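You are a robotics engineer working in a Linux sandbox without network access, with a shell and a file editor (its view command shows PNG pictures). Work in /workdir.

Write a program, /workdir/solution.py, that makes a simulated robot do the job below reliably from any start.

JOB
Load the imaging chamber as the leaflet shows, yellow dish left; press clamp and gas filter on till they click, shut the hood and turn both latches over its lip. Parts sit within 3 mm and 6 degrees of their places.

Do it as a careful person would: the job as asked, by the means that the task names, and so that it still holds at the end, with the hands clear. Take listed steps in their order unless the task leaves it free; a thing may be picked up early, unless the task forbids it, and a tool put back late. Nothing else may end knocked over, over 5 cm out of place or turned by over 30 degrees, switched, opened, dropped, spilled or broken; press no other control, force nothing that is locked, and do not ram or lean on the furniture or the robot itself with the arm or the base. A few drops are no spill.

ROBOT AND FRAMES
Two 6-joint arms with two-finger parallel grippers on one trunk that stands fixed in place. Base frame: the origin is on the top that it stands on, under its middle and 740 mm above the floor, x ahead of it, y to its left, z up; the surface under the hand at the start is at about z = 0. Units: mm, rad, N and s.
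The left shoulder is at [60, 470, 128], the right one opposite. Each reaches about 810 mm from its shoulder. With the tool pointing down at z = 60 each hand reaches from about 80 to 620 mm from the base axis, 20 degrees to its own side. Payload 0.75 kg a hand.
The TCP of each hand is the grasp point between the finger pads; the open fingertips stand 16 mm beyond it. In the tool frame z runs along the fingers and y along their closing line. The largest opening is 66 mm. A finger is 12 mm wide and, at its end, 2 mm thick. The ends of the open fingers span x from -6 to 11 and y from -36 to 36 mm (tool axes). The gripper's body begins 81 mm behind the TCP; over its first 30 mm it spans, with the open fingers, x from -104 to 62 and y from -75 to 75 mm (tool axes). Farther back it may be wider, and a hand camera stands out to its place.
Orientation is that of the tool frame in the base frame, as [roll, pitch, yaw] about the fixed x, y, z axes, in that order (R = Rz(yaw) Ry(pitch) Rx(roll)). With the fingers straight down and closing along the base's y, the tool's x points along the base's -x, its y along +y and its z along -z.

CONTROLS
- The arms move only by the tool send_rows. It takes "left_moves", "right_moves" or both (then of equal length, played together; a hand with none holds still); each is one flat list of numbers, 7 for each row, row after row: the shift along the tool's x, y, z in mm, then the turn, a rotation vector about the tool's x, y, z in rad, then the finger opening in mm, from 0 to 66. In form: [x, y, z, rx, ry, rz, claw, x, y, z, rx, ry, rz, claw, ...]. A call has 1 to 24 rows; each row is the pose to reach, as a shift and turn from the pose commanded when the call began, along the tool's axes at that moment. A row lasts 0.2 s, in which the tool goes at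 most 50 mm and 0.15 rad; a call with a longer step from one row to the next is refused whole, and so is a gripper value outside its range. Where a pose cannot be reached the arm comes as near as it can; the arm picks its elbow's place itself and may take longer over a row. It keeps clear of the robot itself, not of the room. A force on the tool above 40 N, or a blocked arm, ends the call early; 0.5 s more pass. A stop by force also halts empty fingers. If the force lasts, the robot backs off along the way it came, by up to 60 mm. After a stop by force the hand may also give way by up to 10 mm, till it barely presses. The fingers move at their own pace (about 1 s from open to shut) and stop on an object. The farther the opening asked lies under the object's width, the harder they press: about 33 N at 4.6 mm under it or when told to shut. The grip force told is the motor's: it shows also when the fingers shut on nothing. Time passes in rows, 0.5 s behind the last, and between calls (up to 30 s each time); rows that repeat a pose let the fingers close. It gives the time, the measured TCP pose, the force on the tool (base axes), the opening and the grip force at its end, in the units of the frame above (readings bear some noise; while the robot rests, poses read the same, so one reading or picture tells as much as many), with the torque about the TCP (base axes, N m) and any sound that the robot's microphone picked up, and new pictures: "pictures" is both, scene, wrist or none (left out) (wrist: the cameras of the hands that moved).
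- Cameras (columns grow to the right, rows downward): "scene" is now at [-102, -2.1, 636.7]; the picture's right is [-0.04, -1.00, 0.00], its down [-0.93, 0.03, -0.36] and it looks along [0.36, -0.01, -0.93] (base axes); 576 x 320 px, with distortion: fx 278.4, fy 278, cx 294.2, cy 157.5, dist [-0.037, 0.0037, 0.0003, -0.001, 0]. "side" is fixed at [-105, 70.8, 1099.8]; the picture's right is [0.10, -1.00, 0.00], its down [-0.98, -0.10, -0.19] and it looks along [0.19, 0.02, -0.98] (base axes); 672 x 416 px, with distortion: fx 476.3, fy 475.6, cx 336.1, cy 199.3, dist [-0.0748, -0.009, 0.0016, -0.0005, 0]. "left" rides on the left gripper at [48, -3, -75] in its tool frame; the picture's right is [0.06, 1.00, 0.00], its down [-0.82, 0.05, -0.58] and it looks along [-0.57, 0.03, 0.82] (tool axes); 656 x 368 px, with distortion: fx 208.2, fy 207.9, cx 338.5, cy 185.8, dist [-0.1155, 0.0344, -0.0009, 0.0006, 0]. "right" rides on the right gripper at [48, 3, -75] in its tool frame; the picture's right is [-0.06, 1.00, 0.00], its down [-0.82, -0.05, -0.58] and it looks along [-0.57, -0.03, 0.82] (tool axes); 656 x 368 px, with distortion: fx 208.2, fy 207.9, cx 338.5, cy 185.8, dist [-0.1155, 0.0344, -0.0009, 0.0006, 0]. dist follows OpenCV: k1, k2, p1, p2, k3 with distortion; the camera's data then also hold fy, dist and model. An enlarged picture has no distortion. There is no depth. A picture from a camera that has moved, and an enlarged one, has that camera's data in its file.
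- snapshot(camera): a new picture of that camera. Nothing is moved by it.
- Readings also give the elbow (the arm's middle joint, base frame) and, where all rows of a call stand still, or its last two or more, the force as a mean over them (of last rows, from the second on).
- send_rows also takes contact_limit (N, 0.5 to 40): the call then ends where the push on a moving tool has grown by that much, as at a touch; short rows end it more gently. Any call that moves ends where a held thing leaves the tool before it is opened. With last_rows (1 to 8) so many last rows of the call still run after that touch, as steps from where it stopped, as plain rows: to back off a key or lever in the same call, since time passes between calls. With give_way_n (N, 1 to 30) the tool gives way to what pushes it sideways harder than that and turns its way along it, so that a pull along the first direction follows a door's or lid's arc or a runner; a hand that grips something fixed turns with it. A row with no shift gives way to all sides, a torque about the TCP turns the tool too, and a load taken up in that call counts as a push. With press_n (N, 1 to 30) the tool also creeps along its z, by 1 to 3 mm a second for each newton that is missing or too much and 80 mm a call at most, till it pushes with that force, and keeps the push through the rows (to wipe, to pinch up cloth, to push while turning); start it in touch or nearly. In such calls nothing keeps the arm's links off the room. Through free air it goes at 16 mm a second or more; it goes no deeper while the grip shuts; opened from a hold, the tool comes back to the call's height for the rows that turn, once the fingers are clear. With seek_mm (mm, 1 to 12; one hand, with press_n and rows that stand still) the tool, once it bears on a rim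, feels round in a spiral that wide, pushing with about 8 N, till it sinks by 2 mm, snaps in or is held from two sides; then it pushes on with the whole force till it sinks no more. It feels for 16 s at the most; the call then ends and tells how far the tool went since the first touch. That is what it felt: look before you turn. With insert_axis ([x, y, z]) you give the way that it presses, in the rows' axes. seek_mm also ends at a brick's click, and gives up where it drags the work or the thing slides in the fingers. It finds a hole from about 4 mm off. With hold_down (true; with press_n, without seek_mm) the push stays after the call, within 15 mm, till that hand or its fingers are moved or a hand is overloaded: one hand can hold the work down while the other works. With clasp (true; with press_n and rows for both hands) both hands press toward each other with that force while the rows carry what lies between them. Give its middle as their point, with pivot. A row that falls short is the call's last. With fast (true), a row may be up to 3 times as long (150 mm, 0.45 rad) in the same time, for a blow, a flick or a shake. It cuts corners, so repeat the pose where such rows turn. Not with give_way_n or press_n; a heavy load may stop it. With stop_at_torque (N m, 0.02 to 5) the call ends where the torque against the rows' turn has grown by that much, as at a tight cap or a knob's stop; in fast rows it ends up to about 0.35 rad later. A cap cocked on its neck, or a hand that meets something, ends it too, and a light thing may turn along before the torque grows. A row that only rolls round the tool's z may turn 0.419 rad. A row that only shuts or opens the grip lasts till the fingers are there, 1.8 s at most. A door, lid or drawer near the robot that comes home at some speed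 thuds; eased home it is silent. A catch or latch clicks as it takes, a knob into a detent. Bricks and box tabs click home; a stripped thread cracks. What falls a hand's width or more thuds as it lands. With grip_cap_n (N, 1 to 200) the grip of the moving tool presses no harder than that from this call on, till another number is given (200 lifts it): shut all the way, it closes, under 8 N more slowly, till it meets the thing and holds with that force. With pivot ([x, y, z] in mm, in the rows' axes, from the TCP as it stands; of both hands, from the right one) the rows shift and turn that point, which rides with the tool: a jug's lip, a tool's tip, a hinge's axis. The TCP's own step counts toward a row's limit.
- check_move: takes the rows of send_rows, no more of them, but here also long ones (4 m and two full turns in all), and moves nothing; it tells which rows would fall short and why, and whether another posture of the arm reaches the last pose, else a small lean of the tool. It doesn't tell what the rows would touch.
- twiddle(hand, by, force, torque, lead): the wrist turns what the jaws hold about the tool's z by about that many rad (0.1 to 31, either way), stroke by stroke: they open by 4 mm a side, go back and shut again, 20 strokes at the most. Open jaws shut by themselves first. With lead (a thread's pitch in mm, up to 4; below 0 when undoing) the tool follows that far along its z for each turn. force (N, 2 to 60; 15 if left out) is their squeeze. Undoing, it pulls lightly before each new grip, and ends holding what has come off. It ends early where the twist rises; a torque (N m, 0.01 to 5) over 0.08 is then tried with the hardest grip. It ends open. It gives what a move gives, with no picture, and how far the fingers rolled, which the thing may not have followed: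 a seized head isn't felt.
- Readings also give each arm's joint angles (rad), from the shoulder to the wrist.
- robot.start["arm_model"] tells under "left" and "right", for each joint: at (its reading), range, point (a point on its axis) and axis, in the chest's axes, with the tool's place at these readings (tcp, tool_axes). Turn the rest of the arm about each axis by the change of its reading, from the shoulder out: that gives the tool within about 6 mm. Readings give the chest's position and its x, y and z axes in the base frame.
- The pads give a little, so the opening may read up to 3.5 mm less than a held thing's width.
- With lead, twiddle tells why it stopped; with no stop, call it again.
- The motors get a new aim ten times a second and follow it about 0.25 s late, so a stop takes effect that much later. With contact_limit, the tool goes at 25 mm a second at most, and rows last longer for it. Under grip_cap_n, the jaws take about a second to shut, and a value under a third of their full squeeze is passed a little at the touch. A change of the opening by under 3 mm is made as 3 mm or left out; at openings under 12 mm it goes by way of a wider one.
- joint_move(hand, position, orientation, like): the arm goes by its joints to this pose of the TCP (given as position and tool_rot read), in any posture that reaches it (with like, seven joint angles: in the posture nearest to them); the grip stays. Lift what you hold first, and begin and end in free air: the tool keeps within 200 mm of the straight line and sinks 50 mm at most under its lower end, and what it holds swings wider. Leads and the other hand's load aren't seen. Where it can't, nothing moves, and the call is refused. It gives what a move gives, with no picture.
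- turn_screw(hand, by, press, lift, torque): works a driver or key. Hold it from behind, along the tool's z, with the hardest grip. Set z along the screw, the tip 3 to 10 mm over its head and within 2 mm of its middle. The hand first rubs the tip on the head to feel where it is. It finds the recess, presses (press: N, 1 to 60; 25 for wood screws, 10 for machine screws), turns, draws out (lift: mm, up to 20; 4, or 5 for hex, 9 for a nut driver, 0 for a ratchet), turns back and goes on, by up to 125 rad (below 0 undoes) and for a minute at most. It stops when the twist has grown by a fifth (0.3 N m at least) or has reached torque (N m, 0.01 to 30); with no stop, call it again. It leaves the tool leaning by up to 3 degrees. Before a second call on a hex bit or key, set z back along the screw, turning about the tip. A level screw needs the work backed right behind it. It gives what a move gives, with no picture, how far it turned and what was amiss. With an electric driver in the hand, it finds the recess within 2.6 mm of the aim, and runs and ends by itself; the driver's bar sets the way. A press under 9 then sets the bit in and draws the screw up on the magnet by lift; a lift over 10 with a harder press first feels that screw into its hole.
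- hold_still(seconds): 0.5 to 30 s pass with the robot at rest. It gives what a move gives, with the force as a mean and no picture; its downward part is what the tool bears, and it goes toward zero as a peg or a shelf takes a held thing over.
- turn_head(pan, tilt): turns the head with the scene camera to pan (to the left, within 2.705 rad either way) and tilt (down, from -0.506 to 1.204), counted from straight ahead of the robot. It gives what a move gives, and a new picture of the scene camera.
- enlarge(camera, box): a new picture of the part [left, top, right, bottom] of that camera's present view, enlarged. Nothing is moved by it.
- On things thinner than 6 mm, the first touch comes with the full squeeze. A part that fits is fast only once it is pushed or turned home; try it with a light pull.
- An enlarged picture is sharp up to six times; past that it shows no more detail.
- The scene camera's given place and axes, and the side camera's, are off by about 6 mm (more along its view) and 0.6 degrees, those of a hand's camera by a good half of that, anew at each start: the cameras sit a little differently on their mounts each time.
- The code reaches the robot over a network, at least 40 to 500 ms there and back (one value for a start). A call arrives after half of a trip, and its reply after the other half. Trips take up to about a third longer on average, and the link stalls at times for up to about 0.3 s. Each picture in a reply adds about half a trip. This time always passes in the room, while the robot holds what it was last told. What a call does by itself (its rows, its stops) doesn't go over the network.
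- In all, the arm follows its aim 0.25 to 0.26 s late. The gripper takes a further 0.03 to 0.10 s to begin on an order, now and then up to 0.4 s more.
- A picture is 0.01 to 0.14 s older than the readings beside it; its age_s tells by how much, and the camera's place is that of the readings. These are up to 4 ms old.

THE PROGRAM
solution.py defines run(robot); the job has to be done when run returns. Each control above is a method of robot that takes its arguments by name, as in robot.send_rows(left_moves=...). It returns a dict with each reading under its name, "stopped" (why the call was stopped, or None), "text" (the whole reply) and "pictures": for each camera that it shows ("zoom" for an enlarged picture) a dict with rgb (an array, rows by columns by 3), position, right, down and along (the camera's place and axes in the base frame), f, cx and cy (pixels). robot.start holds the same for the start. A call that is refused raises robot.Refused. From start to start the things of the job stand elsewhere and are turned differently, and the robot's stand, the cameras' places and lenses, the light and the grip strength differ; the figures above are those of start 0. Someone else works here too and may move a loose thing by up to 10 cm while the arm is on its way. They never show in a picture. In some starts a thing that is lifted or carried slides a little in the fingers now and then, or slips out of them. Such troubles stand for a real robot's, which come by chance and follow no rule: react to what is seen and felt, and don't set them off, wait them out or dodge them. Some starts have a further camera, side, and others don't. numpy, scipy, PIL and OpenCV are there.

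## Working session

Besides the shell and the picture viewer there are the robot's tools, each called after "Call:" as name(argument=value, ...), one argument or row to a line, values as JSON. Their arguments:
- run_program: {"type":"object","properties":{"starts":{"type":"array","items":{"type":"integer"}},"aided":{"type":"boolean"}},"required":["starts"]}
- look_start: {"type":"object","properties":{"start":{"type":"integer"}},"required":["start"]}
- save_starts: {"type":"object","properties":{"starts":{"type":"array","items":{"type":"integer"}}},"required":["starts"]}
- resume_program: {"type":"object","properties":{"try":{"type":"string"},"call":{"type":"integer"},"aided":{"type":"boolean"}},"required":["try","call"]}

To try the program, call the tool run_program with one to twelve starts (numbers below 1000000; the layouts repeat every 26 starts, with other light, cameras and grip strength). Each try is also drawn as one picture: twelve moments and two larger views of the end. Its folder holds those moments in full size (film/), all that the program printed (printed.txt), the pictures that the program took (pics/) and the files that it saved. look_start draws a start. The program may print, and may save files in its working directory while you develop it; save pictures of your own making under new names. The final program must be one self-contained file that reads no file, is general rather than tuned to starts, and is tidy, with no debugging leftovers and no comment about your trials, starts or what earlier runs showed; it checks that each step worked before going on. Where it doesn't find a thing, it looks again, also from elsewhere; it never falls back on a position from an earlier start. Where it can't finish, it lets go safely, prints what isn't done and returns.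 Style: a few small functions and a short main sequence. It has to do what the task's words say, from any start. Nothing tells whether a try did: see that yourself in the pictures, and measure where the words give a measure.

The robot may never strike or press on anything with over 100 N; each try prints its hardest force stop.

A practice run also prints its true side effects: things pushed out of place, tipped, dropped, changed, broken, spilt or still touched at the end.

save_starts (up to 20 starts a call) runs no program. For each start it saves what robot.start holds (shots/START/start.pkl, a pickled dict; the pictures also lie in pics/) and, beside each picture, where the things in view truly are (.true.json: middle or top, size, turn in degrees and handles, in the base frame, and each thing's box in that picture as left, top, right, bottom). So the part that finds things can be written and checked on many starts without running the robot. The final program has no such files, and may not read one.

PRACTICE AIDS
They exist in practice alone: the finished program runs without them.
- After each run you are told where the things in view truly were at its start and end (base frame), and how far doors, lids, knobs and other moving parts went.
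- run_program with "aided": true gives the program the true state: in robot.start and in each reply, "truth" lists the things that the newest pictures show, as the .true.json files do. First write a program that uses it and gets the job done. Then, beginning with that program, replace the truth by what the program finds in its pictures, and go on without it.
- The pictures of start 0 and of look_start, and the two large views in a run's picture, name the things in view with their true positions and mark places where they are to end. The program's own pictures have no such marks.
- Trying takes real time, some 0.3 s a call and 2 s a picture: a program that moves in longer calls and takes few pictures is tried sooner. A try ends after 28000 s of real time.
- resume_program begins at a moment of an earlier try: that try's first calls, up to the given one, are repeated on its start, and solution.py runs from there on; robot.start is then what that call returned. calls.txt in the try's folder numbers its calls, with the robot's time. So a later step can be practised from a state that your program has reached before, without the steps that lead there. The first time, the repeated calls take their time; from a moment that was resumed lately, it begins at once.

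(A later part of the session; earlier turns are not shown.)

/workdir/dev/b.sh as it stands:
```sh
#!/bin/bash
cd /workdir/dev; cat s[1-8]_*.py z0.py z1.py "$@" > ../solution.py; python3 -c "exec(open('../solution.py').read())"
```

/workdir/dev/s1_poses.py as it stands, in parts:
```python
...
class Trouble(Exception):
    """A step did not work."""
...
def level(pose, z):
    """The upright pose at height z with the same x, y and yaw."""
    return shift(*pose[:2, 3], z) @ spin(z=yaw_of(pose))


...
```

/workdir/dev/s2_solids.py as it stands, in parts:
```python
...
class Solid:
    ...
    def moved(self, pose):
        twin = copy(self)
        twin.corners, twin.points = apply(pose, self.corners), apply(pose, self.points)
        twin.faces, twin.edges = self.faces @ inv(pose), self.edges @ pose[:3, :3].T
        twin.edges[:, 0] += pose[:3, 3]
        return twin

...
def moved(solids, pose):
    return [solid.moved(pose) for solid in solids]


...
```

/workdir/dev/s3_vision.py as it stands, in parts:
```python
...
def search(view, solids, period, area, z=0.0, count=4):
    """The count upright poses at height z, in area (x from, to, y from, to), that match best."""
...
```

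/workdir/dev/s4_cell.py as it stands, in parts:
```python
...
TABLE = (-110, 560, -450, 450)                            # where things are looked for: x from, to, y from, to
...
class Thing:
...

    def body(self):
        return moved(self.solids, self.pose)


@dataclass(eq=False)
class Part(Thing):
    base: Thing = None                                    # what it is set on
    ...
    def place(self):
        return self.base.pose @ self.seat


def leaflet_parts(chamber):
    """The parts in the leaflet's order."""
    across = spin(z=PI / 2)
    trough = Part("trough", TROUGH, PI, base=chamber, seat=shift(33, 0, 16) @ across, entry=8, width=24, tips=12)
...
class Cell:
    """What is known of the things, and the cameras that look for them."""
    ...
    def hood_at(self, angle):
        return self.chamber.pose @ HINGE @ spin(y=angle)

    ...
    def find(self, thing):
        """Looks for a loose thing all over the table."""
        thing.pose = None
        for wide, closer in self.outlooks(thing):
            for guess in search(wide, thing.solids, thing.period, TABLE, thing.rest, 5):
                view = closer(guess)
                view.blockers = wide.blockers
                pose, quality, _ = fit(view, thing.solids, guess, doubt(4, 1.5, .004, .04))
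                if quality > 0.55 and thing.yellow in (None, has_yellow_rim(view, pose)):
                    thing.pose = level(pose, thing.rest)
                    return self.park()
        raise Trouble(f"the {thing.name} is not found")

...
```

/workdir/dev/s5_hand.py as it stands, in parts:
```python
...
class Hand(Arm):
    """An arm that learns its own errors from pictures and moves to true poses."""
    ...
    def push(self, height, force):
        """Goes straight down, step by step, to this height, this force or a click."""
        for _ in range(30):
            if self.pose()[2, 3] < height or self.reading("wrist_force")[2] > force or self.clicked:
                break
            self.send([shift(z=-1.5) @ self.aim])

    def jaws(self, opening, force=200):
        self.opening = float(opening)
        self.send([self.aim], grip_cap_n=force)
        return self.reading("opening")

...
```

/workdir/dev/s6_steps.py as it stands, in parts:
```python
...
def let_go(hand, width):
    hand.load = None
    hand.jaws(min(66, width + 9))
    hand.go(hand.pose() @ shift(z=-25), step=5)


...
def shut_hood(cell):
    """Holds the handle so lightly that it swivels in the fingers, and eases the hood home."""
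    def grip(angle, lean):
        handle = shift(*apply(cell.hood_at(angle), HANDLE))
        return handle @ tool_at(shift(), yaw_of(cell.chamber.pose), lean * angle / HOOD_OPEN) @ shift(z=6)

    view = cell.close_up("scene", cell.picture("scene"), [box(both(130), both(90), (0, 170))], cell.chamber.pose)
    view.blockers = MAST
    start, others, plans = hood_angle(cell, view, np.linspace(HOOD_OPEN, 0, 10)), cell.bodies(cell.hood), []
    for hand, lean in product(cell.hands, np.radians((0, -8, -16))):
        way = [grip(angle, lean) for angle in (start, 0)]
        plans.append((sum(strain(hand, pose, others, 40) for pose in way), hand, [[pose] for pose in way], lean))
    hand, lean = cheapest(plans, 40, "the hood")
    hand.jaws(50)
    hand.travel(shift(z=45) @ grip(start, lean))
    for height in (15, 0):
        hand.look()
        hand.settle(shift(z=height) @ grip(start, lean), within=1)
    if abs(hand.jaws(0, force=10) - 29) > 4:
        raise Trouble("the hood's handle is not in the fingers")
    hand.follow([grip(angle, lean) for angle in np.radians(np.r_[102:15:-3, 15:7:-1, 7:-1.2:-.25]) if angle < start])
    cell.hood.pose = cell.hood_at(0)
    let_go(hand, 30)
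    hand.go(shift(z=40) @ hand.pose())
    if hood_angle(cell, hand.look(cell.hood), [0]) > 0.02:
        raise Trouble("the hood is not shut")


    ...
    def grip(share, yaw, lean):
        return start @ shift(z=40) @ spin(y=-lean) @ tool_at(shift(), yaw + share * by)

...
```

```bash
cd /workdir/dev; mkdir -p old/v32; cp s[1-8]_*.py old/v32/; python3 - <<'E'
import re
def sub(f,a,b):
    s=open(f).read(); assert s.count(a)==1,(f,a,s.count(a)); open(f,'w').write(s.replace(a,b))
sub('s6_steps.py','''    cell.hood.pose = cell.hood_at(0)
    let_go(hand, 30)''','''    hand.push(grip(0, lean)[2, 3] - 5, 8)
    cell.hood.pose = cell.hood_at(0)
    let_go(hand, 30)''')
sub('s6_steps.py','''    hand.load = None
    hand.jaws(min(66, width + 9))''','''    hand.load, hand.clicked = None, False
    hand.jaws(min(66, width + 9))''')
sub('s4_cell.py','''    def body(self):
        return moved(self.solids, self.pose)
''','''    def body(self):
        return moved(self.solids, self.pose)

    def guesses(self, view):
        return search(view, self.solids, self.period, TABLE, self.rest, 5)
''')
sub('s4_cell.py','''        return self.base.pose @ self.seat
''','''        return self.base.pose @ self.seat

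    def guesses(self, view):
        """A part that has been handled may also lie at its place."""
        return super().guesses(view) + ([self.place()] if self.tried else [])
''')
sub('s4_cell.py','''            for guess in search(wide, thing.solids, thing.period, TABLE, thing.rest, 5):''','''            for guess in thing.guesses(wide):''')
sub('s4_cell.py','''                    thing.pose = level(pose, thing.rest)''','''                    thing.pose = level(pose, guess[2, 3])''')
E
cat > zy.py <<'E'

_set_up=Cell.set_up
def _su(cell):
    _set_up(cell); cell.cameras=["scene"]
Cell.set_up=_su
E
./b.sh zy.py; grep -n "blockers" s*.py
```

```text
s3_vision.py:13:        self.blockers = []                                # solids that may stand in the way
s3_vision.py:33:        for solid in self.blockers:
s4_cell.py:89:    def blockers(self, but=None):
s4_cell.py:157:            wide.blockers = self.blockers(self.peg)
s4_cell.py:173:                view.blockers = wide.blockers
s4_cell.py:186:            view.blockers = self.blockers(thing)
s5_hand.py:134:        view.blockers = moved(fingers(FINGER_BULK, self.reading("opening"), spacing=20), self.pose())
s5_hand.py:137:        view.blockers += MAST + [solid for thing in self.cell.known(but) if not thing.fixed for solid in thing.body()]
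s5_hand.py:171:        view.blockers += moved(self.cell.landmarks(at), chamber)
s6_steps.py:186:    view.blockers = MAST
st.py:26:    v=View.__new__(View); v.rgb=r['rgb'].astype(np.float32); v.focal,v.centre,v.dist,v.pose,v.blockers=r['focal'],r['centre'],r['dist'],r['view'],[]
```

Call:
run_program(
  starts=[11,63],
  aided=true,
)

```text
start 11: the program ran to its end; ended at 755 s after 476 calls; force stops 0; side effects: none; picture: runs/033_start11/film.png
truly, at the start (base frame, mm): wick trough middle [414.0, 108.0, 10.0], turned -83.0 degrees; dish carrier middle [205.0, 227.0, 17.0], turned -81.0 degrees; imaging dish middle [110.0, -260.0, 7.0], turned -69.0 degrees; dish cover middle [249.0, -188.0, 5.0], turned -95.0 degrees; imaging dish middle [118.0, -179.0, 7.0], turned -98.0 degrees; dish cover middle [329.0, -277.0, 5.0], turned -89.0 degrees; dish clamp middle [8.0, 235.0, 8.0], turned -100.0 degrees; gas filter middle [341.0, -181.0, 24.0], turned -58.0 degrees; chamber hood middle [316.0, 20.0, 85.0], turned to 105.0 degrees (shut 0.0, open 105.0); filter peg middle [341.0, -181.0, 7.0], turned -58.0 degrees; right hood latch middle [137.0, -36.0, 38.0], turned to 0.0 degrees (shut 90.0, open 0.0); left hood latch middle [137.0, 76.0, 38.0], turned to 0.0 degrees (shut 90.0, open 0.0); leaflet middle [435.0, 407.0, 133.0], turned -90.0 degrees
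truly, at the end (base frame, mm): wick trough middle [247.0, 19.0, 26.0], turned -90.0 degrees; dish carrier middle [196.0, 20.0, 33.0], turned -90.0 degrees; imaging dish middle [196.0, 53.0, 26.0], turned -76.0 degrees; dish cover middle [196.0, 53.0, 31.0], turned -95.0 degrees; imaging dish middle [196.0, -14.0, 26.0], turned -101.0 degrees; dish cover middle [196.0, -15.0, 31.0], turned -90.0 degrees; dish clamp middle [196.0, 20.0, 45.0], turned -90.0 degrees; gas filter middle [215.0, -90.0, 42.0], turned -27.0 degrees; leaflet middle [435.0, 407.0, 133.0], turned -90.0 degrees; filter peg middle [341.0, -181.0, 7.0], turned -58.0 degrees
truly, parts that move: chamber hood turns from 0 (shut) to 105 (open) degrees: 105 at the start, 0 to 105 on the way, -0 at the end; right hood latch turns from 90 (shut) to 0 (open) degrees: 0 at the start, 0 to 90 on the way, 90 at the end; left hood latch turns from 90 (shut) to 0 (open) degrees: 0 at the start, 0 to 90 on the way, 90 at the end
The chamber is loaded, shut and latched.

start 63: the program ran to its end; ended at 713 s after 484 calls; force stops 0; side effects: none; picture: runs/033_start63/film.png
truly, at the start (base frame, mm): wick trough middle [414.0, 108.0, 10.0], turned -83.0 degrees; dish carrier middle [205.0, 227.0, 17.0], turned -81.0 degrees; imaging dish middle [110.0, -260.0, 7.0], turned -69.0 degrees; dish cover middle [249.0, -188.0, 5.0], turned -95.0 degrees; imaging dish middle [118.0, -179.0, 7.0], turned -98.0 degrees; dish cover middle [329.0, -277.0, 5.0], turned -89.0 degrees; dish clamp middle [8.0, 235.0, 8.0], turned -100.0 degrees; gas filter middle [341.0, -181.0, 24.0], turned -58.0 degrees; chamber hood middle [316.0, 20.0, 85.0], turned to 105.0 degrees (shut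 0.0, open 105.0); filter peg middle [341.0, -181.0, 7.0], turned -58.0 degrees; left hood latch middle [137.0, 76.0, 38.0], turned to 0.0 degrees (shut 90.0, open 0.0); right hood latch middle [137.0, -36.0, 38.0], turned to 0.0 degrees (shut 90.0, open 0.0); leaflet middle [435.0, 407.0, 133.0], turned -90.0 degrees
truly, at the end (base frame, mm): wick trough middle [248.0, 20.0, 26.0], turned -90.0 degrees; dish carrier middle [195.0, 20.0, 33.0], turned -90.0 degrees; imaging dish middle [196.0, 55.0, 26.0], turned -72.0 degrees; dish cover middle [195.0, 55.0, 31.0], turned -95.0 degrees; imaging dish middle [196.0, -14.0, 26.0], turned -99.0 degrees; dish cover middle [195.0, -13.0, 31.0], turned -89.0 degrees; dish clamp middle [195.0, 20.0, 45.0], turned -90.0 degrees; gas filter middle [215.0, -90.0, 42.0], turned -28.0 degrees; leaflet middle [435.0, 407.0, 133.0], turned -90.0 degrees; filter peg middle [341.0, -181.0, 7.0], turned -58.0 degrees
truly, parts that move: chamber hood turns from 0 (shut) to 105 (open) degrees: 105 at the start, -0 to 105 on the way, -0 at the end; left hood latch turns from 90 (shut) to 0 (open) degrees: 0 at the start, 0 to 90 on the way, 90 at the end; right hood latch turns from 90 (shut) to 0 (open) degrees: 0 at the start, 0 to 90 on the way, 90 at the end
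The chamber is loaded, shut and latched.
```

```bash
cd /workdir; python3 dev/stats.py runs/033_*; sed -n '/>> load trough/,/>> pick/p' runs/033_start63/log.txt | cut -c1-200; sed -n '/>> shut_hood/,/>> let_go/p' runs/033_start63/log.txt | tail -7 | cut -c1-200;  sed -n '/>> shut_hood/,/>> let_go/p' runs/033_start11/log.txt | tail -7 | cut -c1-200; cat dev/st.py
```

```text
033_start11 Fmax 27@clamp mark 0.27#30 othe 0.66#2 LEAF 0.96#6 TROU 0.00#11 CARR 0.72#65 DISH 0.47#68 COVE 0.64#129 CLAM 0.70#172 FILT 0.63#188 HOOD 0.00#199 LATC 0.44#215
    seated 0.8/1.1 0.8/-0.2 0.3/-0.0 0.6/-0.1 0.3/-0.4 0.5/-0.7 | relower {} | ['!! The chamber is loaded, shut and latched.@turn_latch right latch']
033_start63 Fmax 25@clamp mark 0.49#23 othe 0.65#4 LEAF 0.98#6 TROU 0.09#7 CARR 0.65#66 DISH 0.41#69 COVE 0.55#152 CLAM 0.74#178 FILT 0.59#190 HOOD 0.11#203 LATC 0.62#218
    seated 1.0/-0.0 0.1/0.1 0.3/-0.1 0.5/0.1 1.9/0.2 1.3/-0.3 | relower {} | ['!! The chamber is loaded, shut and latched.@turn_latch right latch']
>> load trough
    fit 6 LEAFLET q=0.98 n=72 d=[-0.3  1.8  2.2] [ 0.4  0.1 -0.1]
    fit 7 TROUGH q=0.09 n=261 d=[ 0.7 -2.  -0.1] [ 0.   0.  -0.4]
    fit 8 TROUGH q=0.15 n=261 d=[1.4 1.7 0.2] [ 0.  -0.  -0.4]
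    fit 9 TROUGH q=0.18 n=266 d=[ 0.4  0.6 -0. ] [-0.   0.  -0.3]
    fit 10 TROUGH q=0.15 n=261 d=[ 0.9  0.5 -0. ] [-0.   0.  -0.7]
    fit 11 TROUGH q=0.16 n=266 d=[-1.4  3.   0.1] [ 0.  -0.   0.7]
left t=35 rows 1 at [249.6 475.  254.9] F [-1.4 -0.5 -2. ] open 66.1 
left t=41 rows 27 at [391.3  71.5 177.9] F [-14.   18.1  -8.2] open 66.1 
left t=42 rows 1 at [391.3  71.4 178. ] F [-13.1  17.4  -8.9] open 66.1 
    fit 12 marks q=0.84 n=307 d=[ 8.7  1.4 -7.3] [-0.1 -0.1  0. ]
  look err [-0.1 -0.2  0.6  1.4  0.9 -3. ] [ 4.1 -1.4  2.4]
    fit 13 TROUGH q=0.84 n=244 d=[-1.3  5.  -0.3] [-0.   0.   0.9]
left t=52 rows 24 at [248.3 469.4 258.6] F [ 7.1 -1.8  5.3] open 66.1 
    fit 14 CARRIER q=0.98 n=253 d=[ 0.3 -0.7  0.4] [-0.1 -0.2  0.6]
    fit 15 DISH q=0.83 n=100 d=[-0.3  1.5 -1. ] [ 0.  0. -0.]
    fit 16 DISH q=0.76 n=100 d=[-1.2  0.4 -0.8] [0. 0. 0.]
    fit 17 DISH q=0.83 n=100 d=[-0.3  1.6 -1. ] [ 0.  0. -0.]
    fit 18 COVER q=0.93 n=102 d=[-0.9  0.8 -1.6] [ 0.   0.1 -0. ]
    fit 19 COVER q=0.92 n=102 d=[-1.5 -0.2 -1.2] [ 0.   0.1 -0.1]
    fit 20 CLAMP q=0.96 n=220 d=[0.7 0.6 0.4] [ 0.1 -0.1  2.2]
    fit 21 FILTER q=0.92 n=48 d=[0.9 0.2 0.1] [-0. -0. -0.]
>> plan_grip trough
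   plan left yaw -83.0 lean -0.0 [ 2.6  2.8 27.8] seat yaw -90.0 0.7s
>> pick trough
  look err [-0.8 -0.4  0.1  1.1  1.6 -3.6] [ 9.5  0.5 -2.9]
left t=597 rows 7 at [337.9  20.4 161.2] F [  9.5 -18.1   4.2] open 50.0 
  settled miss [0.5 0.1 1. ] [0.2 0.  0.1] sag [  1.1 -19.8  -8.6   3.3   1.9  -0.6]
left t=600 rows 1 at [337.8  20.6 161.4] F [  6.5 -13.4   0. ] open 31.8 
left t=615 rows 71 at [145.2  21.8  57.2] F [-0.1  3.5  6.8] open 31.8 
left t=616 rows 1 at [145.2  21.8  57.2] F [-0.3  1.2  8.6] open 31.8 
>> let_go
  settled miss [-0.2 -0.5  0.8] [ 0.1  0.  -0.1] sag [ -1.3 -18.2 -17.9  -0.    8.3  -1.6]
left t=631 rows 1 at [335.9  23.5 159.9] F [-5.1 10.1 -0.2] open 31.9 
left t=647 rows 71 at [143.4  25.7  57.5] F [-0.3 -0.4  4.6] open 31.9 
left t=648 rows 1 at [143.2  25.7  56.6] F [0.4 0.3 5. ] open 31.9 
left t=648 rows 1 at [143.2  25.7  56.3] F [0.  1.7 5.2] open 31.9 
left t=649 rows 1 at [143.2  25.7  56.2] F [ 0.8 -0.2  9.6] open 31.9 
>> let_go
import json,pickle,glob,sys,time,os
for _f in sorted(glob.glob('/workdir/dev/s[1-8]_*.py')): exec(compile(open(_f).read(),_f,'exec'))
np.set_printoptions(precision=2, suppress=True, linewidth=200)
def load(path):
    path=path.replace('.png','').replace('.json','')
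    c=json.load(open(path+'.json'))
    for k in ('position','right','down','along','dist'):
        if k in c: c[k]=np.array(c[k],float)
    c['rgb']=cv2.imread(path+'.png')[:,:,::-1].copy()
    return c
def show(view,items,sc=1.5,text='',gamma=0.7,size=None):
    im=(255*(view.rgb/255)**gamma).astype(np.uint8)
    im=cv2.resize(im,None,fx=sc,fy=sc,interpolation=cv2.INTER_CUBIC)[:,:,::-1].copy()
    cols=[(0,255,0),(255,0,255),(0,200,255),(255,255,0)]
    for n,(solids,pose) in enumerate(items):
        px,nr,_,_=outline(view,solids,pose)
        for u in px: cv2.circle(im,tuple(np.round(((u+0.5)*sc-0.5)*16).astype(int).tolist()),14,cols[n%4],-1,cv2.LINE_AA,4)
    if size: im=cv2.resize(im,size,interpolation=cv2.INTER_AREA)
    cv2.putText(im,text,(3,14),0,0.5,(0,0,0),3); cv2.putText(im,text,(3,14),0,0.5,(0,255,255),1)
    return im
def sheet(ims,cols,out='/workdir/pics/m.png'):
    h,w=ims[0].shape[:2]; ims=[i if i.shape[:2]==(h,w) else cv2.resize(i,(w,h)) for i in ims]
    while len(ims)%cols: ims.append(np.zeros_like(ims[0]))
    cv2.imwrite(out,np.vstack([np.hstack(ims[i:i+cols]) for i in range(0,len(ims),cols)]))
def fview(r):
    v=View.__new__(View); v.rgb=r['rgb'].astype(np.float32); v.focal,v.centre,v.dist,v.pose,v.blockers=r['focal'],r['centre'],r['dist'],r['view'],[]
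    return v
def show2(view,solids,pose,text='',sc=1.5,crop=None):
    im=(255*(view.rgb/255)**0.75).astype(np.uint8)
    im=cv2.resize(im,None,fx=sc,fy=sc,interpolation=cv2.INTER_CUBIC)[:,:,::-1].copy()
    px,nr,_,tones=outline(view,solids,pose)
    if len(px):
        gap,w=nearest_edges(view,px,nr,tones,.8)
        for u,k in zip(px,w): cv2.circle(im,tuple(np.round(((u+0.5)*sc-0.5)*16).astype(int).tolist()),18,(0,255,0) if k>.15 else (255,0,255),-1,cv2.LINE_AA,4)
    if crop is not None:
        c=(np.array(crop[0])*sc).astype(int); w,h=crop[1]
        im=cv2.getRectSubPix(im,(w,h),(float(c[0]),float(c[1])))
    cv2.putText(im,text,(3,14),0,0.5,(0,0,0),3); cv2.putText(im,text,(3,14),0,0.5,(0,255,255),1)
    return im
def rec(run,n): return pickle.load(open(f'/workdir/runs/{run}/fits.pkl','rb'))[n]
```

```bash
cd /workdir/dev; cat > zy.py <<'E'

_set_up=Cell.set_up
def _su(cell):
    _set_up(cell); cell.cameras=["scene"]
Cell.set_up=_su
_done=set()
def once(key):
    if key in _done: return False
    _done.add(key); return True
_lower=lower
def lower(hand,part,goal):
    if once(('low',part.name)): raise Trouble('TEST: put back '+part.name)
    return _lower(hand,part,goal)
_let_go=let_go
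def let_go(hand,width):
    part=hand.load
    _let_go(hand,width)
    if part is not None and part.pose is not None and not part.fixed and part.name in ('trough','carrier','red dish','cover of the yellow dish') and once(('lost',part.name)):
        part.pose=None; raise Trouble('TEST: lost at seat '+part.name)
_follow=Hand.follow
def _f(hand,poses,**k):
    import inspect
    who=inspect.stack()[1].function
    if who in('shut_hood','turn_latch') and once((who,)):
        _follow(hand,poses[:len(poses)//5 if who=='shut_hood' else 9],**k); raise Trouble('TEST: stop in '+who)
    return _follow(hand,poses,**k)
Hand.follow=_f
E
./b.sh zy.py
```

```text
(no output)
```

Call:
run_program(
  starts=[33,34],
  aided=true,
)

```text
start 33: the program ran to its end; ended at 1733 s after 1105 calls; force stops 0; side effects: none; picture: runs/034_start33/film.png
truly, at the start (base frame, mm): wick trough middle [313.0, 283.0, 10.0], turned -87.0 degrees; dish carrier middle [202.0, 242.0, 17.0], turned -71.0 degrees; imaging dish middle [98.0, -301.0, 7.0], turned -85.0 degrees; dish cover middle [279.0, -223.0, 5.0], turned -99.0 degrees; imaging dish middle [68.0, -100.0, 7.0], turned -91.0 degrees; dish cover middle [234.0, -299.0, 5.0], turned -92.0 degrees; dish clamp middle [43.0, 227.0, 8.0], turned -83.0 degrees; gas filter middle [369.0, -166.0, 24.0], turned -96.0 degrees; chamber hood middle [316.0, 20.0, 85.0], turned to 105.0 degrees (shut 0.0, open 105.0); filter peg middle [369.0, -166.0, 7.0], turned -96.0 degrees; right hood latch middle [137.0, -36.0, 38.0], turned to 0.0 degrees (shut 90.0, open 0.0); leaflet middle [453.0, 349.0, 133.0], turned -93.0 degrees; left hood latch middle [137.0, 76.0, 38.0], turned to 0.0 degrees (shut 90.0, open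 0.0)
truly, at the end (base frame, mm): wick trough middle [247.0, 19.0, 26.0], turned -90.0 degrees; dish carrier middle [195.0, 19.0, 33.0], turned -90.0 degrees; imaging dish middle [196.0, 53.0, 26.0], turned -70.0 degrees; dish cover middle [196.0, 53.0, 31.0], turned -85.0 degrees; imaging dish middle [195.0, -14.0, 26.0], turned -106.0 degrees; dish cover middle [195.0, -15.0, 31.0], turned -77.0 degrees; dish clamp middle [195.0, 19.0, 45.0], turned -90.0 degrees; gas filter middle [365.0, -130.0, 15.0], turned -27.0 degrees; leaflet middle [453.0, 349.0, 133.0], turned -93.0 degrees; filter peg middle [369.0, -166.0, 7.0], turned -96.0 degrees
truly, parts that move: chamber hood turns from 0 (shut) to 105 (open) degrees: 105 at the start, 105 to 105 on the way, 105 at the end; right hood latch turns from 90 (shut) to 0 (open) degrees: 0 at the start, 0 to 0 on the way, 0 at the end; left hood latch turns from 90 (shut) to 0 (open) degrees: 0 at the start, 0 to 0 on the way, 0 at the end
TEST: put back trough
TEST: lost at seat trough
TEST: put back carrier
TEST: lost at seat carrier
TEST: put back yellow dish
TEST: put back red dish
TEST: lost at seat red dish
TEST: put back cover of the yellow dish
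TEST: lost at seat cover of the yellow dish
TEST: put back cover of the red dish
TEST: put back clamp
TEST: put back gas filter
the gas filter is not found
the gas filter is not found
the gas filter is not found
the gas filter is not found
Not done: load the gas filter, shut the hood, turn the left latch, turn the right latch

start 34: the program ran to its end; ended at 1460 s after 870 calls; force stops 0; side effects: ch clamp is still touched; picture: runs/034_start34/film.png
truly, at the start (base frame, mm): wick trough middle [274.0, 217.0, 10.0], turned -91.0 degrees; dish carrier middle [205.0, 242.0, 17.0], turned -87.0 degrees; imaging dish middle [27.0, -271.0, 7.0], turned -120.0 degrees; dish cover middle [214.0, -161.0, 5.0], turned -75.0 degrees; imaging dish middle [72.0, -164.0, 7.0], turned -68.0 degrees; dish cover middle [310.0, -177.0, 5.0], turned -70.0 degrees; dish clamp middle [56.0, 256.0, 8.0], turned -75.0 degrees; gas filter middle [381.0, -177.0, 24.0], turned -59.0 degrees; chamber hood middle [316.0, 20.0, 85.0], turned to 105.0 degrees (shut 0.0, open 105.0); leaflet middle [452.0, 387.0, 133.0], turned -101.0 degrees; filter peg middle [381.0, -177.0, 7.0], turned -59.0 degrees; right hood latch middle [137.0, -36.0, 38.0], turned to 0.0 degrees (shut 90.0, open 0.0); left hood latch middle [137.0, 76.0, 38.0], turned to 0.0 degrees (shut 90.0, open 0.0)
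truly, at the end (base frame, mm): wick trough middle [247.0, 20.0, 26.0], turned -90.0 degrees; dish carrier middle [197.0, 19.0, 33.0], turned -90.0 degrees; imaging dish middle [197.0, 53.0, 26.0], turned -106.0 degrees; dish cover middle [197.0, 52.0, 31.0], turned -92.0 degrees; imaging dish middle [196.0, -15.0, 26.0], turned -53.0 degrees; dish cover middle [196.0, -15.0, 31.0], turned -26.0 degrees; dish clamp middle [193.0, 34.0, 86.0], turned -89.0 degrees; gas filter middle [381.0, -177.0, 24.0], turned -59.0 degrees; left hood latch middle [137.0, 76.0, 38.0], turned to 0.0 degrees (shut 90.0, open 0.0); right hood latch middle [137.0, -36.0, 38.0], turned to 0.0 degrees (shut 90.0, open 0.0); chamber hood middle [316.0, 20.0, 85.0], turned to 105.0 degrees (shut 0.0, open 105.0); filter peg middle [381.0, -177.0, 7.0], turned -59.0 degrees; leaflet middle [452.0, 387.0, 133.0], turned -101.0 degrees
truly, parts that move: chamber hood turns from 0 (shut) to 105 (open) degrees: 105 at the start, 105 to 105 on the way, 105 at the end; right hood latch turns from 90 (shut) to 0 (open) degrees: 0 at the start, 0 to 0 on the way, 0 at the end; left hood latch turns from 90 (shut) to 0 (open) degrees: 0 at the start, 0 to 0 on the way, 0 at the end
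TEST: put back trough
TEST: lost at seat trough
TEST: put back carrier
TEST: lost at seat carrier
TEST: put back yellow dish
TEST: put back red dish
TEST: lost at seat red dish
TEST: put back cover of the yellow dish
TEST: lost at seat cover of the yellow dish
TEST: put back cover of the red dish
TEST: put back clamp
the clamp is not where it was
the left hand was stopped: out of reach
the left hand was stopped: out of reach
the left hand was stopped: out of reach
the left hand was stopped: out of reach
the left hand was stopped: out of reach
the left hand was stopped: out of reach
the left hand was stopped: out of reach
the left hand was stopped: out of reach
Not done: load the clamp, load the gas filter, shut the hood, turn the left latch, turn the right latch, clear the hands
```

```bash
cd /workdir; python3 dev/stats.py runs/034_*; sed -n '/TEST: put back clamp/,$p' runs/034_start34/log.txt | cut -c1-190 | head -150
```

```text
034_start33 Fmax 25@clamp mark 0.29#22 othe 0.64#4 LEAF 0.98#6 TROU 0.03#64 CARR 0.03#147 DISH 0.00#279 COVE 0.03#354 CLAM 0.70#458 FILT 0.00#512
    seated 0.5/0.6 1.1/0.4 0.4/-0.1 0.2/-0.1 1.6/0.0 0.8/-0.5 | relower {'trough': 2, 'carrier': 2, 'red dish': 2, 'c.yellow dish': 2} | ['!! TEST: put back trough@trough', '!! TEST: lost at seat trough@trough', '!! TEST: put back carrier@carrier', '!! TEST: lost at seat carrier@carrier', '!! TEST: put back yellow dish@yellow dish', '!! TEST: put back red dish@red dish', '!! TEST: lost at seat red dish@red dish', '!! TEST: put back cover of the yellow dish@c.yellow dish', '!! TEST: lost at seat cover of the yellow dish@c.yellow dish', '!! TEST: put back cover of the red dish@c.red dish', '!! TEST: put back clamp@clamp', '!! TEST: put back gas filter@gas filter', '!! the gas filter is not found@gas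 filter', '!! the gas filter is not found@gas filter', '!! the gas filter is not found@gas filter', '!! the gas filter is not found@gas filter', '!! Not done: load the gas filter, shut the hood, turn the left latch, @gas filter']
034_start34 Fmax 29@clamp mark 0.20#190 othe 0.67#2 LEAF 0.98#6 TROU 0.00#65 CARR 0.02#148 DISH 0.00#279 COVE 0.01#353 CLAM 0.00#450 FILT 0.67#76
    seated 0.4/0.1 0.6/-0.4 1.2/0.1 1.2/0.1 1.1/-0.1 0.8/-0.5 | relower {'trough': 2, 'carrier': 2, 'red dish': 2, 'c.yellow dish': 2} | ['!! TEST: put back trough@trough', '!! TEST: lost at seat trough@trough', '!! TEST: put back carrier@carrier', '!! TEST: lost at seat carrier@carrier', '!! TEST: put back yellow dish@yellow dish', '!! TEST: put back red dish@red dish', '!! TEST: lost at seat red dish@red dish', '!! TEST: put back cover of the yellow dish@c.yellow dish', '!! TEST: lost at seat cover of the yellow dish@c.yellow dish', '!! TEST: put back cover of the red dish@c.red dish', '!! TEST: put back clamp@clamp', '!! the clamp is not where it was@clamp', '!! the left hand was stopped: out of reach@clamp', '!! the left hand was stopped: out of reach@clamp', '!! the left hand was stopped: out of reach@clamp', '!! the left hand was stopped: out of reach@clamp', '!! the left hand was stopped: out of reach@clamp', '!! the left hand was stopped: out of reach@clamp', '!! the left hand was stopped: out of reach@clamp', '!! the left hand was stopped: out of reach@clamp', '!! Not done: load the clamp, load the gas filter, shut the hood, turn @clamp']
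!! TEST: put back clamp
left t=1344 rows 1 at [190.2  17.6  72.6] F [0.7 0.  3.9] open 22.2 
>> put_back clamp
left t=1346 rows 3 at [190.3  17.   90.6] F [ 1. -3. -7.] open 22.2 
left t=1350 rows 16 at [ 52.6 252.   66.8] F [ 0.4 -8.9 -0.5] open 22.2 
left t=1351 rows 1 at [ 52.6 252.1  66.7] F [ 0.8 -8.5 -1.2] open 22.2 
    fit 442 marks q=0.94 n=282 d=[ 1.1  1.2 -0.5] [0.1 0.  0.3]
  look err [ 0.8 -0.5  0.1 -3.2 -3.2  1.2] [-12.8   1.7  -0.9]
    fit 443 CLAMP q=0.77 n=159 d=[-0.  -0.1 -0. ] [ 0.4 -0.7 -0.1]
>> line_up
left t=1354 rows 10 at [ 52.  251.2  38.1] F [-0.2 -0.5  4.3] open 22.2 
left t=1356 rows 6 at [ 51.7 252.6  38.4] F [-0.8 -0.5  5.2] open 22.2 
  settled miss [ 0.3 -0.1 -1.6] [ 0.1 -0.2  0.2] sag [  0.3 -11.5  -7.3  -0.5  -1.8  -1.4]
left t=1357 rows 1 at [ 51.7 252.7  38.3] F [0.1 0.1 5.8] open 22.2 
    fit 444 marks q=0.76 n=214 d=[ 0.6  0.5 -0.2] [0.1 0.  0.2]
  look err [ 0.7 -0.5  0.2 -3.1 -3.2  1.3] [-12.7   1.7  -1.1]
    fit 445 CLAMP q=0.77 n=159 d=[ 0. -0. -0.] [ 0. -0.  0.]
>> offset clamp
   offset 0.57 1.42 [-0.3  0.2  1.3] [ 0.   0.1 -0.3]
left t=1360 rows 9 at [ 52.4 252.   22.4] F [ 0.2 -1.7  5.8] open 22.2 
left t=1362 rows 1 at [ 52.4 251.9  22.1] F [-0.3 -0.4  5.2] open 22.2 
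left t=1362 rows 1 at [ 52.4 251.7  20.6] F [-0.2 -0.6  4.5] open 22.2 
left t=1363 rows 1 at [ 52.6 251.4  19.7] F [ 0.   1.5 14.2] open 22.2 
left t=1364 rows 2 at [ 52.6 251.4  19.7] F [0.1 1.3 8.7] open 22.2 
>> let_go
left t=1366 rows 1 at [ 52.6 250.7  19.2] F [-0.2  2.9  6.5] open 31.2 
left t=1368 rows 6 at [ 53.2 248.5  45.9] F [ 0.4 -1.5 -8.5] open 31.2 
left t=1373 rows 22 at [249.4 470.7 258.5] F [-4.5 -0.9 -5.6] open 31.2 
>> load clamp
    fit 446 CLAMP q=0.97 n=220 d=[-0.1  0.8  0.6] [ 0.1 -0.1  3.4]
    fit 447 FILTER q=0.72 n=48 d=[-0.5 -0.  -0. ] [-0. -0. -0.]
>> plan_grip clamp
   plan left yaw -75.0 lean 9.0 [ 5.1  0.  21.2] seat yaw -90.0 1.4s
>> pick clamp
left t=1383 rows 1 at [246.8 463.1 257.8] F [ 5.3 -0.3  3.6] open 38.1 
left t=1384 rows 1 at [246.7 463.1 257.8] F [ 6.  -0.5  3.4] open 38.1 
    fit 448 marks q=0.73 n=999 d=[-2.  -3.2  3.1] [-0.3 -0.4 -0.6]
  look err [ 1.  -0.4  0.3 -2.8 -3.1  1. ] [-13.4   1.8  -1.1]
left t=1389 rows 20 at [ 50.7 246.8  76.2] F [0.  7.7 0.8] open 38.1 
left t=1390 rows 1 at [ 50.7 246.4  76.1] F [-0.3  7.1  0.2] open 38.1 
    fit 449 marks q=0.84 n=281 d=[ 1.4  5.1 -0.8] [ 0.4 -0.1  0.2]
  look err [ 1.  -0.  -0.2 -2.9 -3.4  1.2] [-13.9   1.1  -1.7]
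    fit 450 CLAMP q=0.00 n=220 d=[-5.9  2.5 -0.1] [-0.   0.   1.4]
    fit 451 CLAMP q=0.24 n=162 d=[31.5 -1.8 -2. ] [-0.   0.3  0.5]
!! the clamp is not where it was
>> let_go
left t=1393 rows 1 at [ 49.8 241.6  75.9] F [1.2 4.2 1. ] open 47.1 
left t=1395 rows 7 at [ 50.7 237.8 102.7] F [-0.6 -0.9 -6.8] open 47.1 
left t=1400 rows 20 at [249.1 469.8 260.1] F [-4.9  0.5 -5.8] open 47.1 
>> load clamp
    fit 452 CLAMP q=0.98 n=177 d=[1.4 0.3 0.4] [ 0.1 -0.1 -1.8]
    fit 453 FILTER q=0.68 n=48 d=[-0.4 -0.1 -0. ] [-0. -0.  0.]
>> plan_grip clamp
   plan left yaw -74.0 lean 9.0 [ 5.1  0.  21.2] seat yaw -90.0 1.2s
>> pick clamp
left t=1409 rows 1 at [248.  464.9 256.8] F [5.  0.9 3.5] open 38.1 
left t=1410 rows 1 at [248.  464.9 256.8] F [5.  0.2 4.1] open 38.1 
    fit 454 marks q=0.69 n=1005 d=[ 3.2 -0.9  0.9] [ 0.  -0.5 -0.2]
  look err [ 1.3 -0.   0.1 -2.9 -3.1  1.3] [-14.7   1.3  -1.9]
left t=1415 rows 18 at [ 67.  329.3  91. ] F [ 0.5 -0.4  4.6] open 38.1 
left t=1416 rows 1 at [ 66.9 329.4  90.9] F [1.4 1.1 3.7] open 38.1 
    fit 455 marks q=0.86 n=366 d=[ 1.5 -0.1 -4.4] [0.4 0.1 0.2]
  look err [ 1.1 -0.6  0.1 -2.9 -3.   1.2] [-14.9   2.2  -1.1]
    fit 456 CLAMP q=0.74 n=220 d=[ 0.9  1.8 -0.7] [ 0.  -0.2 -0.1]
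>> offset clamp
   offset 2.09 -0.70 [ 0.9  1.8 -0.7] [ 0.   0.  -0.1]
left t=1420 rows 12 at [ 65.3 330.9  47.8] F [0.5 0.3 6. ] open 38.1 
  settled miss [0.3 0.4 0.6] [ 0.   0.1 -0.1] sag [  2.4 -12.8  -7.7  -1.    0.2   1.5]
left t=1421 rows 1 at [ 65.3 331.   47.7] F [ 0.5 -0.6  5.6] open 38.1 
    fit 457 marks q=0.97 n=64 d=[-0.5  0.1  0.3] [-0.  -0.  -0.1]
  look err [ 1.1 -0.5  0.1 -3.  -3.   1.3] [-14.7   2.1  -1.4]
    fit 458 CLAMP q=0.71 n=220 d=[ 0.3 -0.2 -0. ] [-0.1 -0.2  0.1]
>> offset clamp
   offset 2.07 -0.71 [ 1.2  1.6 -0.7] [ 0.  0. -0.]
left t=1424 rows 9 at [ 66.2 330.7  23.9] F [ 0.6 -2.   4.9] open 38.1 
  settled miss [-0.2  0.5 -0.4] [-0.1  0.2 -0.2] sag [  3.5 -13.4  -6.2  -2.4  -1.1   5.8]
left t=1425 rows 1 at [ 66.7 330.7  23.6] F [ 0.2 -3.3  3.1] open 38.1 
    fit 459 marks q=0.00 n=0 d=[0. 0. 0.] [0. 0. 0.]
  look err [ 1.1 -0.5  0.1 -3.  -3.   1.3] [-14.7   2.1  -1.4]
    fit 460 CLAMP q=0.72 n=200 d=[ 0.3 -0.4 -0.2] [-0.1  0.1  0.2]
>> offset clamp
   offset 2.18 -0.93 [ 1.6  1.3 -0.9] [0.  0.  0.2]
left t=1427 rows 3 at [ 66.8 330.9  20.9] F [ 1.  -0.7  4.7] open 38.1 
left t=1428 rows 1 at [ 66.7 331.   20. ] F [1.  1.9 8.3] open 21.9 
left t=1430 rows 6 at [ 66.9 328.4  47.4] F [-0.3 -2.2 -6.8] open 21.9 
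left t=1431 rows 1 at [ 66.9 328.2  47.7] F [ 1.1 -2.6 -7.1] open 21.9 
    fit 461 marks q=0.97 n=57 d=[0.2 0.9 0.3] [ 0. -0.  0.]
  look err [ 1.1 -0.4 -0.1 -3.  -3.   1.3] [-14.7   2.   -1.8]
    fit 462 CLAMP q=0.72 n=163 d=[ 0.3  0.  -0.1] [ 0.2 -0.5 -0.1]
>> set_down clamp
left t=1439 rows 29 at [189.6  14.   88.8] F [-4.  14.6 -1.6] open 21.9 
left t=1440 rows 1 at [189.6  13.9  88.8] F [-4.5 13.6 -2.2] open 21.9 
    fit 463 marks q=0.86 n=266 d=[ 1.   1.1 -0.5] [ 0.  -0.1 -0.2]
  look err [ 1.1 -0.4 -0.2 -3.2 -2.9  1.1] [-14.7   1.5  -1.7]
    fit 464 CLAMP q=0.11 n=167 d=[ 1.8 -5.2  3.6] [ 2.6  1.1 -0.7]
    fit 465 CLAMP q=0.48 n=162 d=[-0.3 -8.6 -1.4] [-25.5   1.    4.3]
left t=1446 rows 24 at [191.4  13.8  88.5] F [-3.  14.4  0.2] open 21.9  left hand out of reach, approached as far as the arm can: row 20 (row 20: joint 5 at its end (1 is at the shoulder); 
  settled miss [-0.8 -1.9 -2. ] [ 2.4 -0.5 -0.4] sag [0. 0. 0. 0. 0. 0.]
!! the left hand was stopped: out of reach
left t=1447 rows 1 at [191.4  13.8  88.4] F [-3.  12.7 -0.6] open 21.9 
>> put_back clamp
left t=1448 rows 3 at [190.4  17.4  84.6] F [-2.2  9.2 -3.8] open 21.9  left hand out of reach, approached as far as the arm can: row 2 (row 2: joint 5 at its end (1 is at the shoulder); sho
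!! the left hand was stopped: out of reach
left t=1449 rows 1 at [190.4  17.4  85. ] F [-1.   7.7 -4.5] open 21.9 
>> put_back clamp
left t=1450 rows 3 at [190.3  17.5  85. ] F [  4.  -21.6  -0.1] open 21.9  left hand out of reach, approached as far as the arm can: row 1 (row 1: joint 5 at its end (1 is at the shoulder); 
!! the left hand was stopped: out of reach
left t=1451 rows 1 at [190.3  17.6  85.1] F [  4.6 -20.5   0.2] open 21.9 
>> put_back clamp
left t=1452 rows 3 at [190.1  18.8  84. ] F [  6.8 -27.2  -1.7] open 21.9  left hand out of reach, approached as far as the arm can: row 1 (row 1: joint 5 at its end (1 is at the shoulder); 
!! the left hand was stopped: out of reach
left t=1453 rows 1 at [190.   18.8  84.2] F [  5.4 -25.5  -2.1] open 21.9 
>> put_back clamp
left t=1454 rows 3 at [189.7  20.   88.1] F [  5.  -21.   -3.2] open 21.9  left hand out of reach, approached as far as the arm can: row 1 (row 1: joint 5 at its end (1 is at the shoulder); 
!! the left hand was stopped: out of reach
left t=1455 rows 1 at [189.8  20.2  89.4] F [  6.1 -26.6  -2. ] open 21.9 
>> put_back clamp
left t=1456 rows 3 at [189.5  20.8  92.5] F [  6.2 -27.3  -2.4] open 21.9  left hand out of reach, approached as far as the arm can: row 1 (row 1: joint 5 at its end (1 is at the shoulder); 
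!! the left hand was stopped: out of reach
left t=1456 rows 1 at [189.5  20.8  92.7] F [  6.4 -26.4  -1.4] open 21.9 
>> put_back clamp
left t=1458 rows 3 at [188.8  22.6  94.8] F [  6.9 -27.9  -0.8] open 21.9  left hand out of reach, approached as far as the arm can: row 1 (row 1: joint 5 at its end (1 is at the shoulder); 
!! the left hand was stopped: out of reach
left t=1458 rows 1 at [189.   22.7  95.3] F [  6.  -27.7   0.1] open 21.9 
>> put_back clamp
left t=1459 rows 3 at [188.8  23.1  96.9] F [  6.7 -25.8  -0.6] open 21.9  left hand out of reach, approached as far as the arm can: row 1 (row 1: joint 5 at its end (1 is at the shoulder); 
!! the left hand was stopped: out of reach
!! Not done: load the clamp, load the gas filter, shut the hood, turn the left latch, turn the right latch, clear the hands
```

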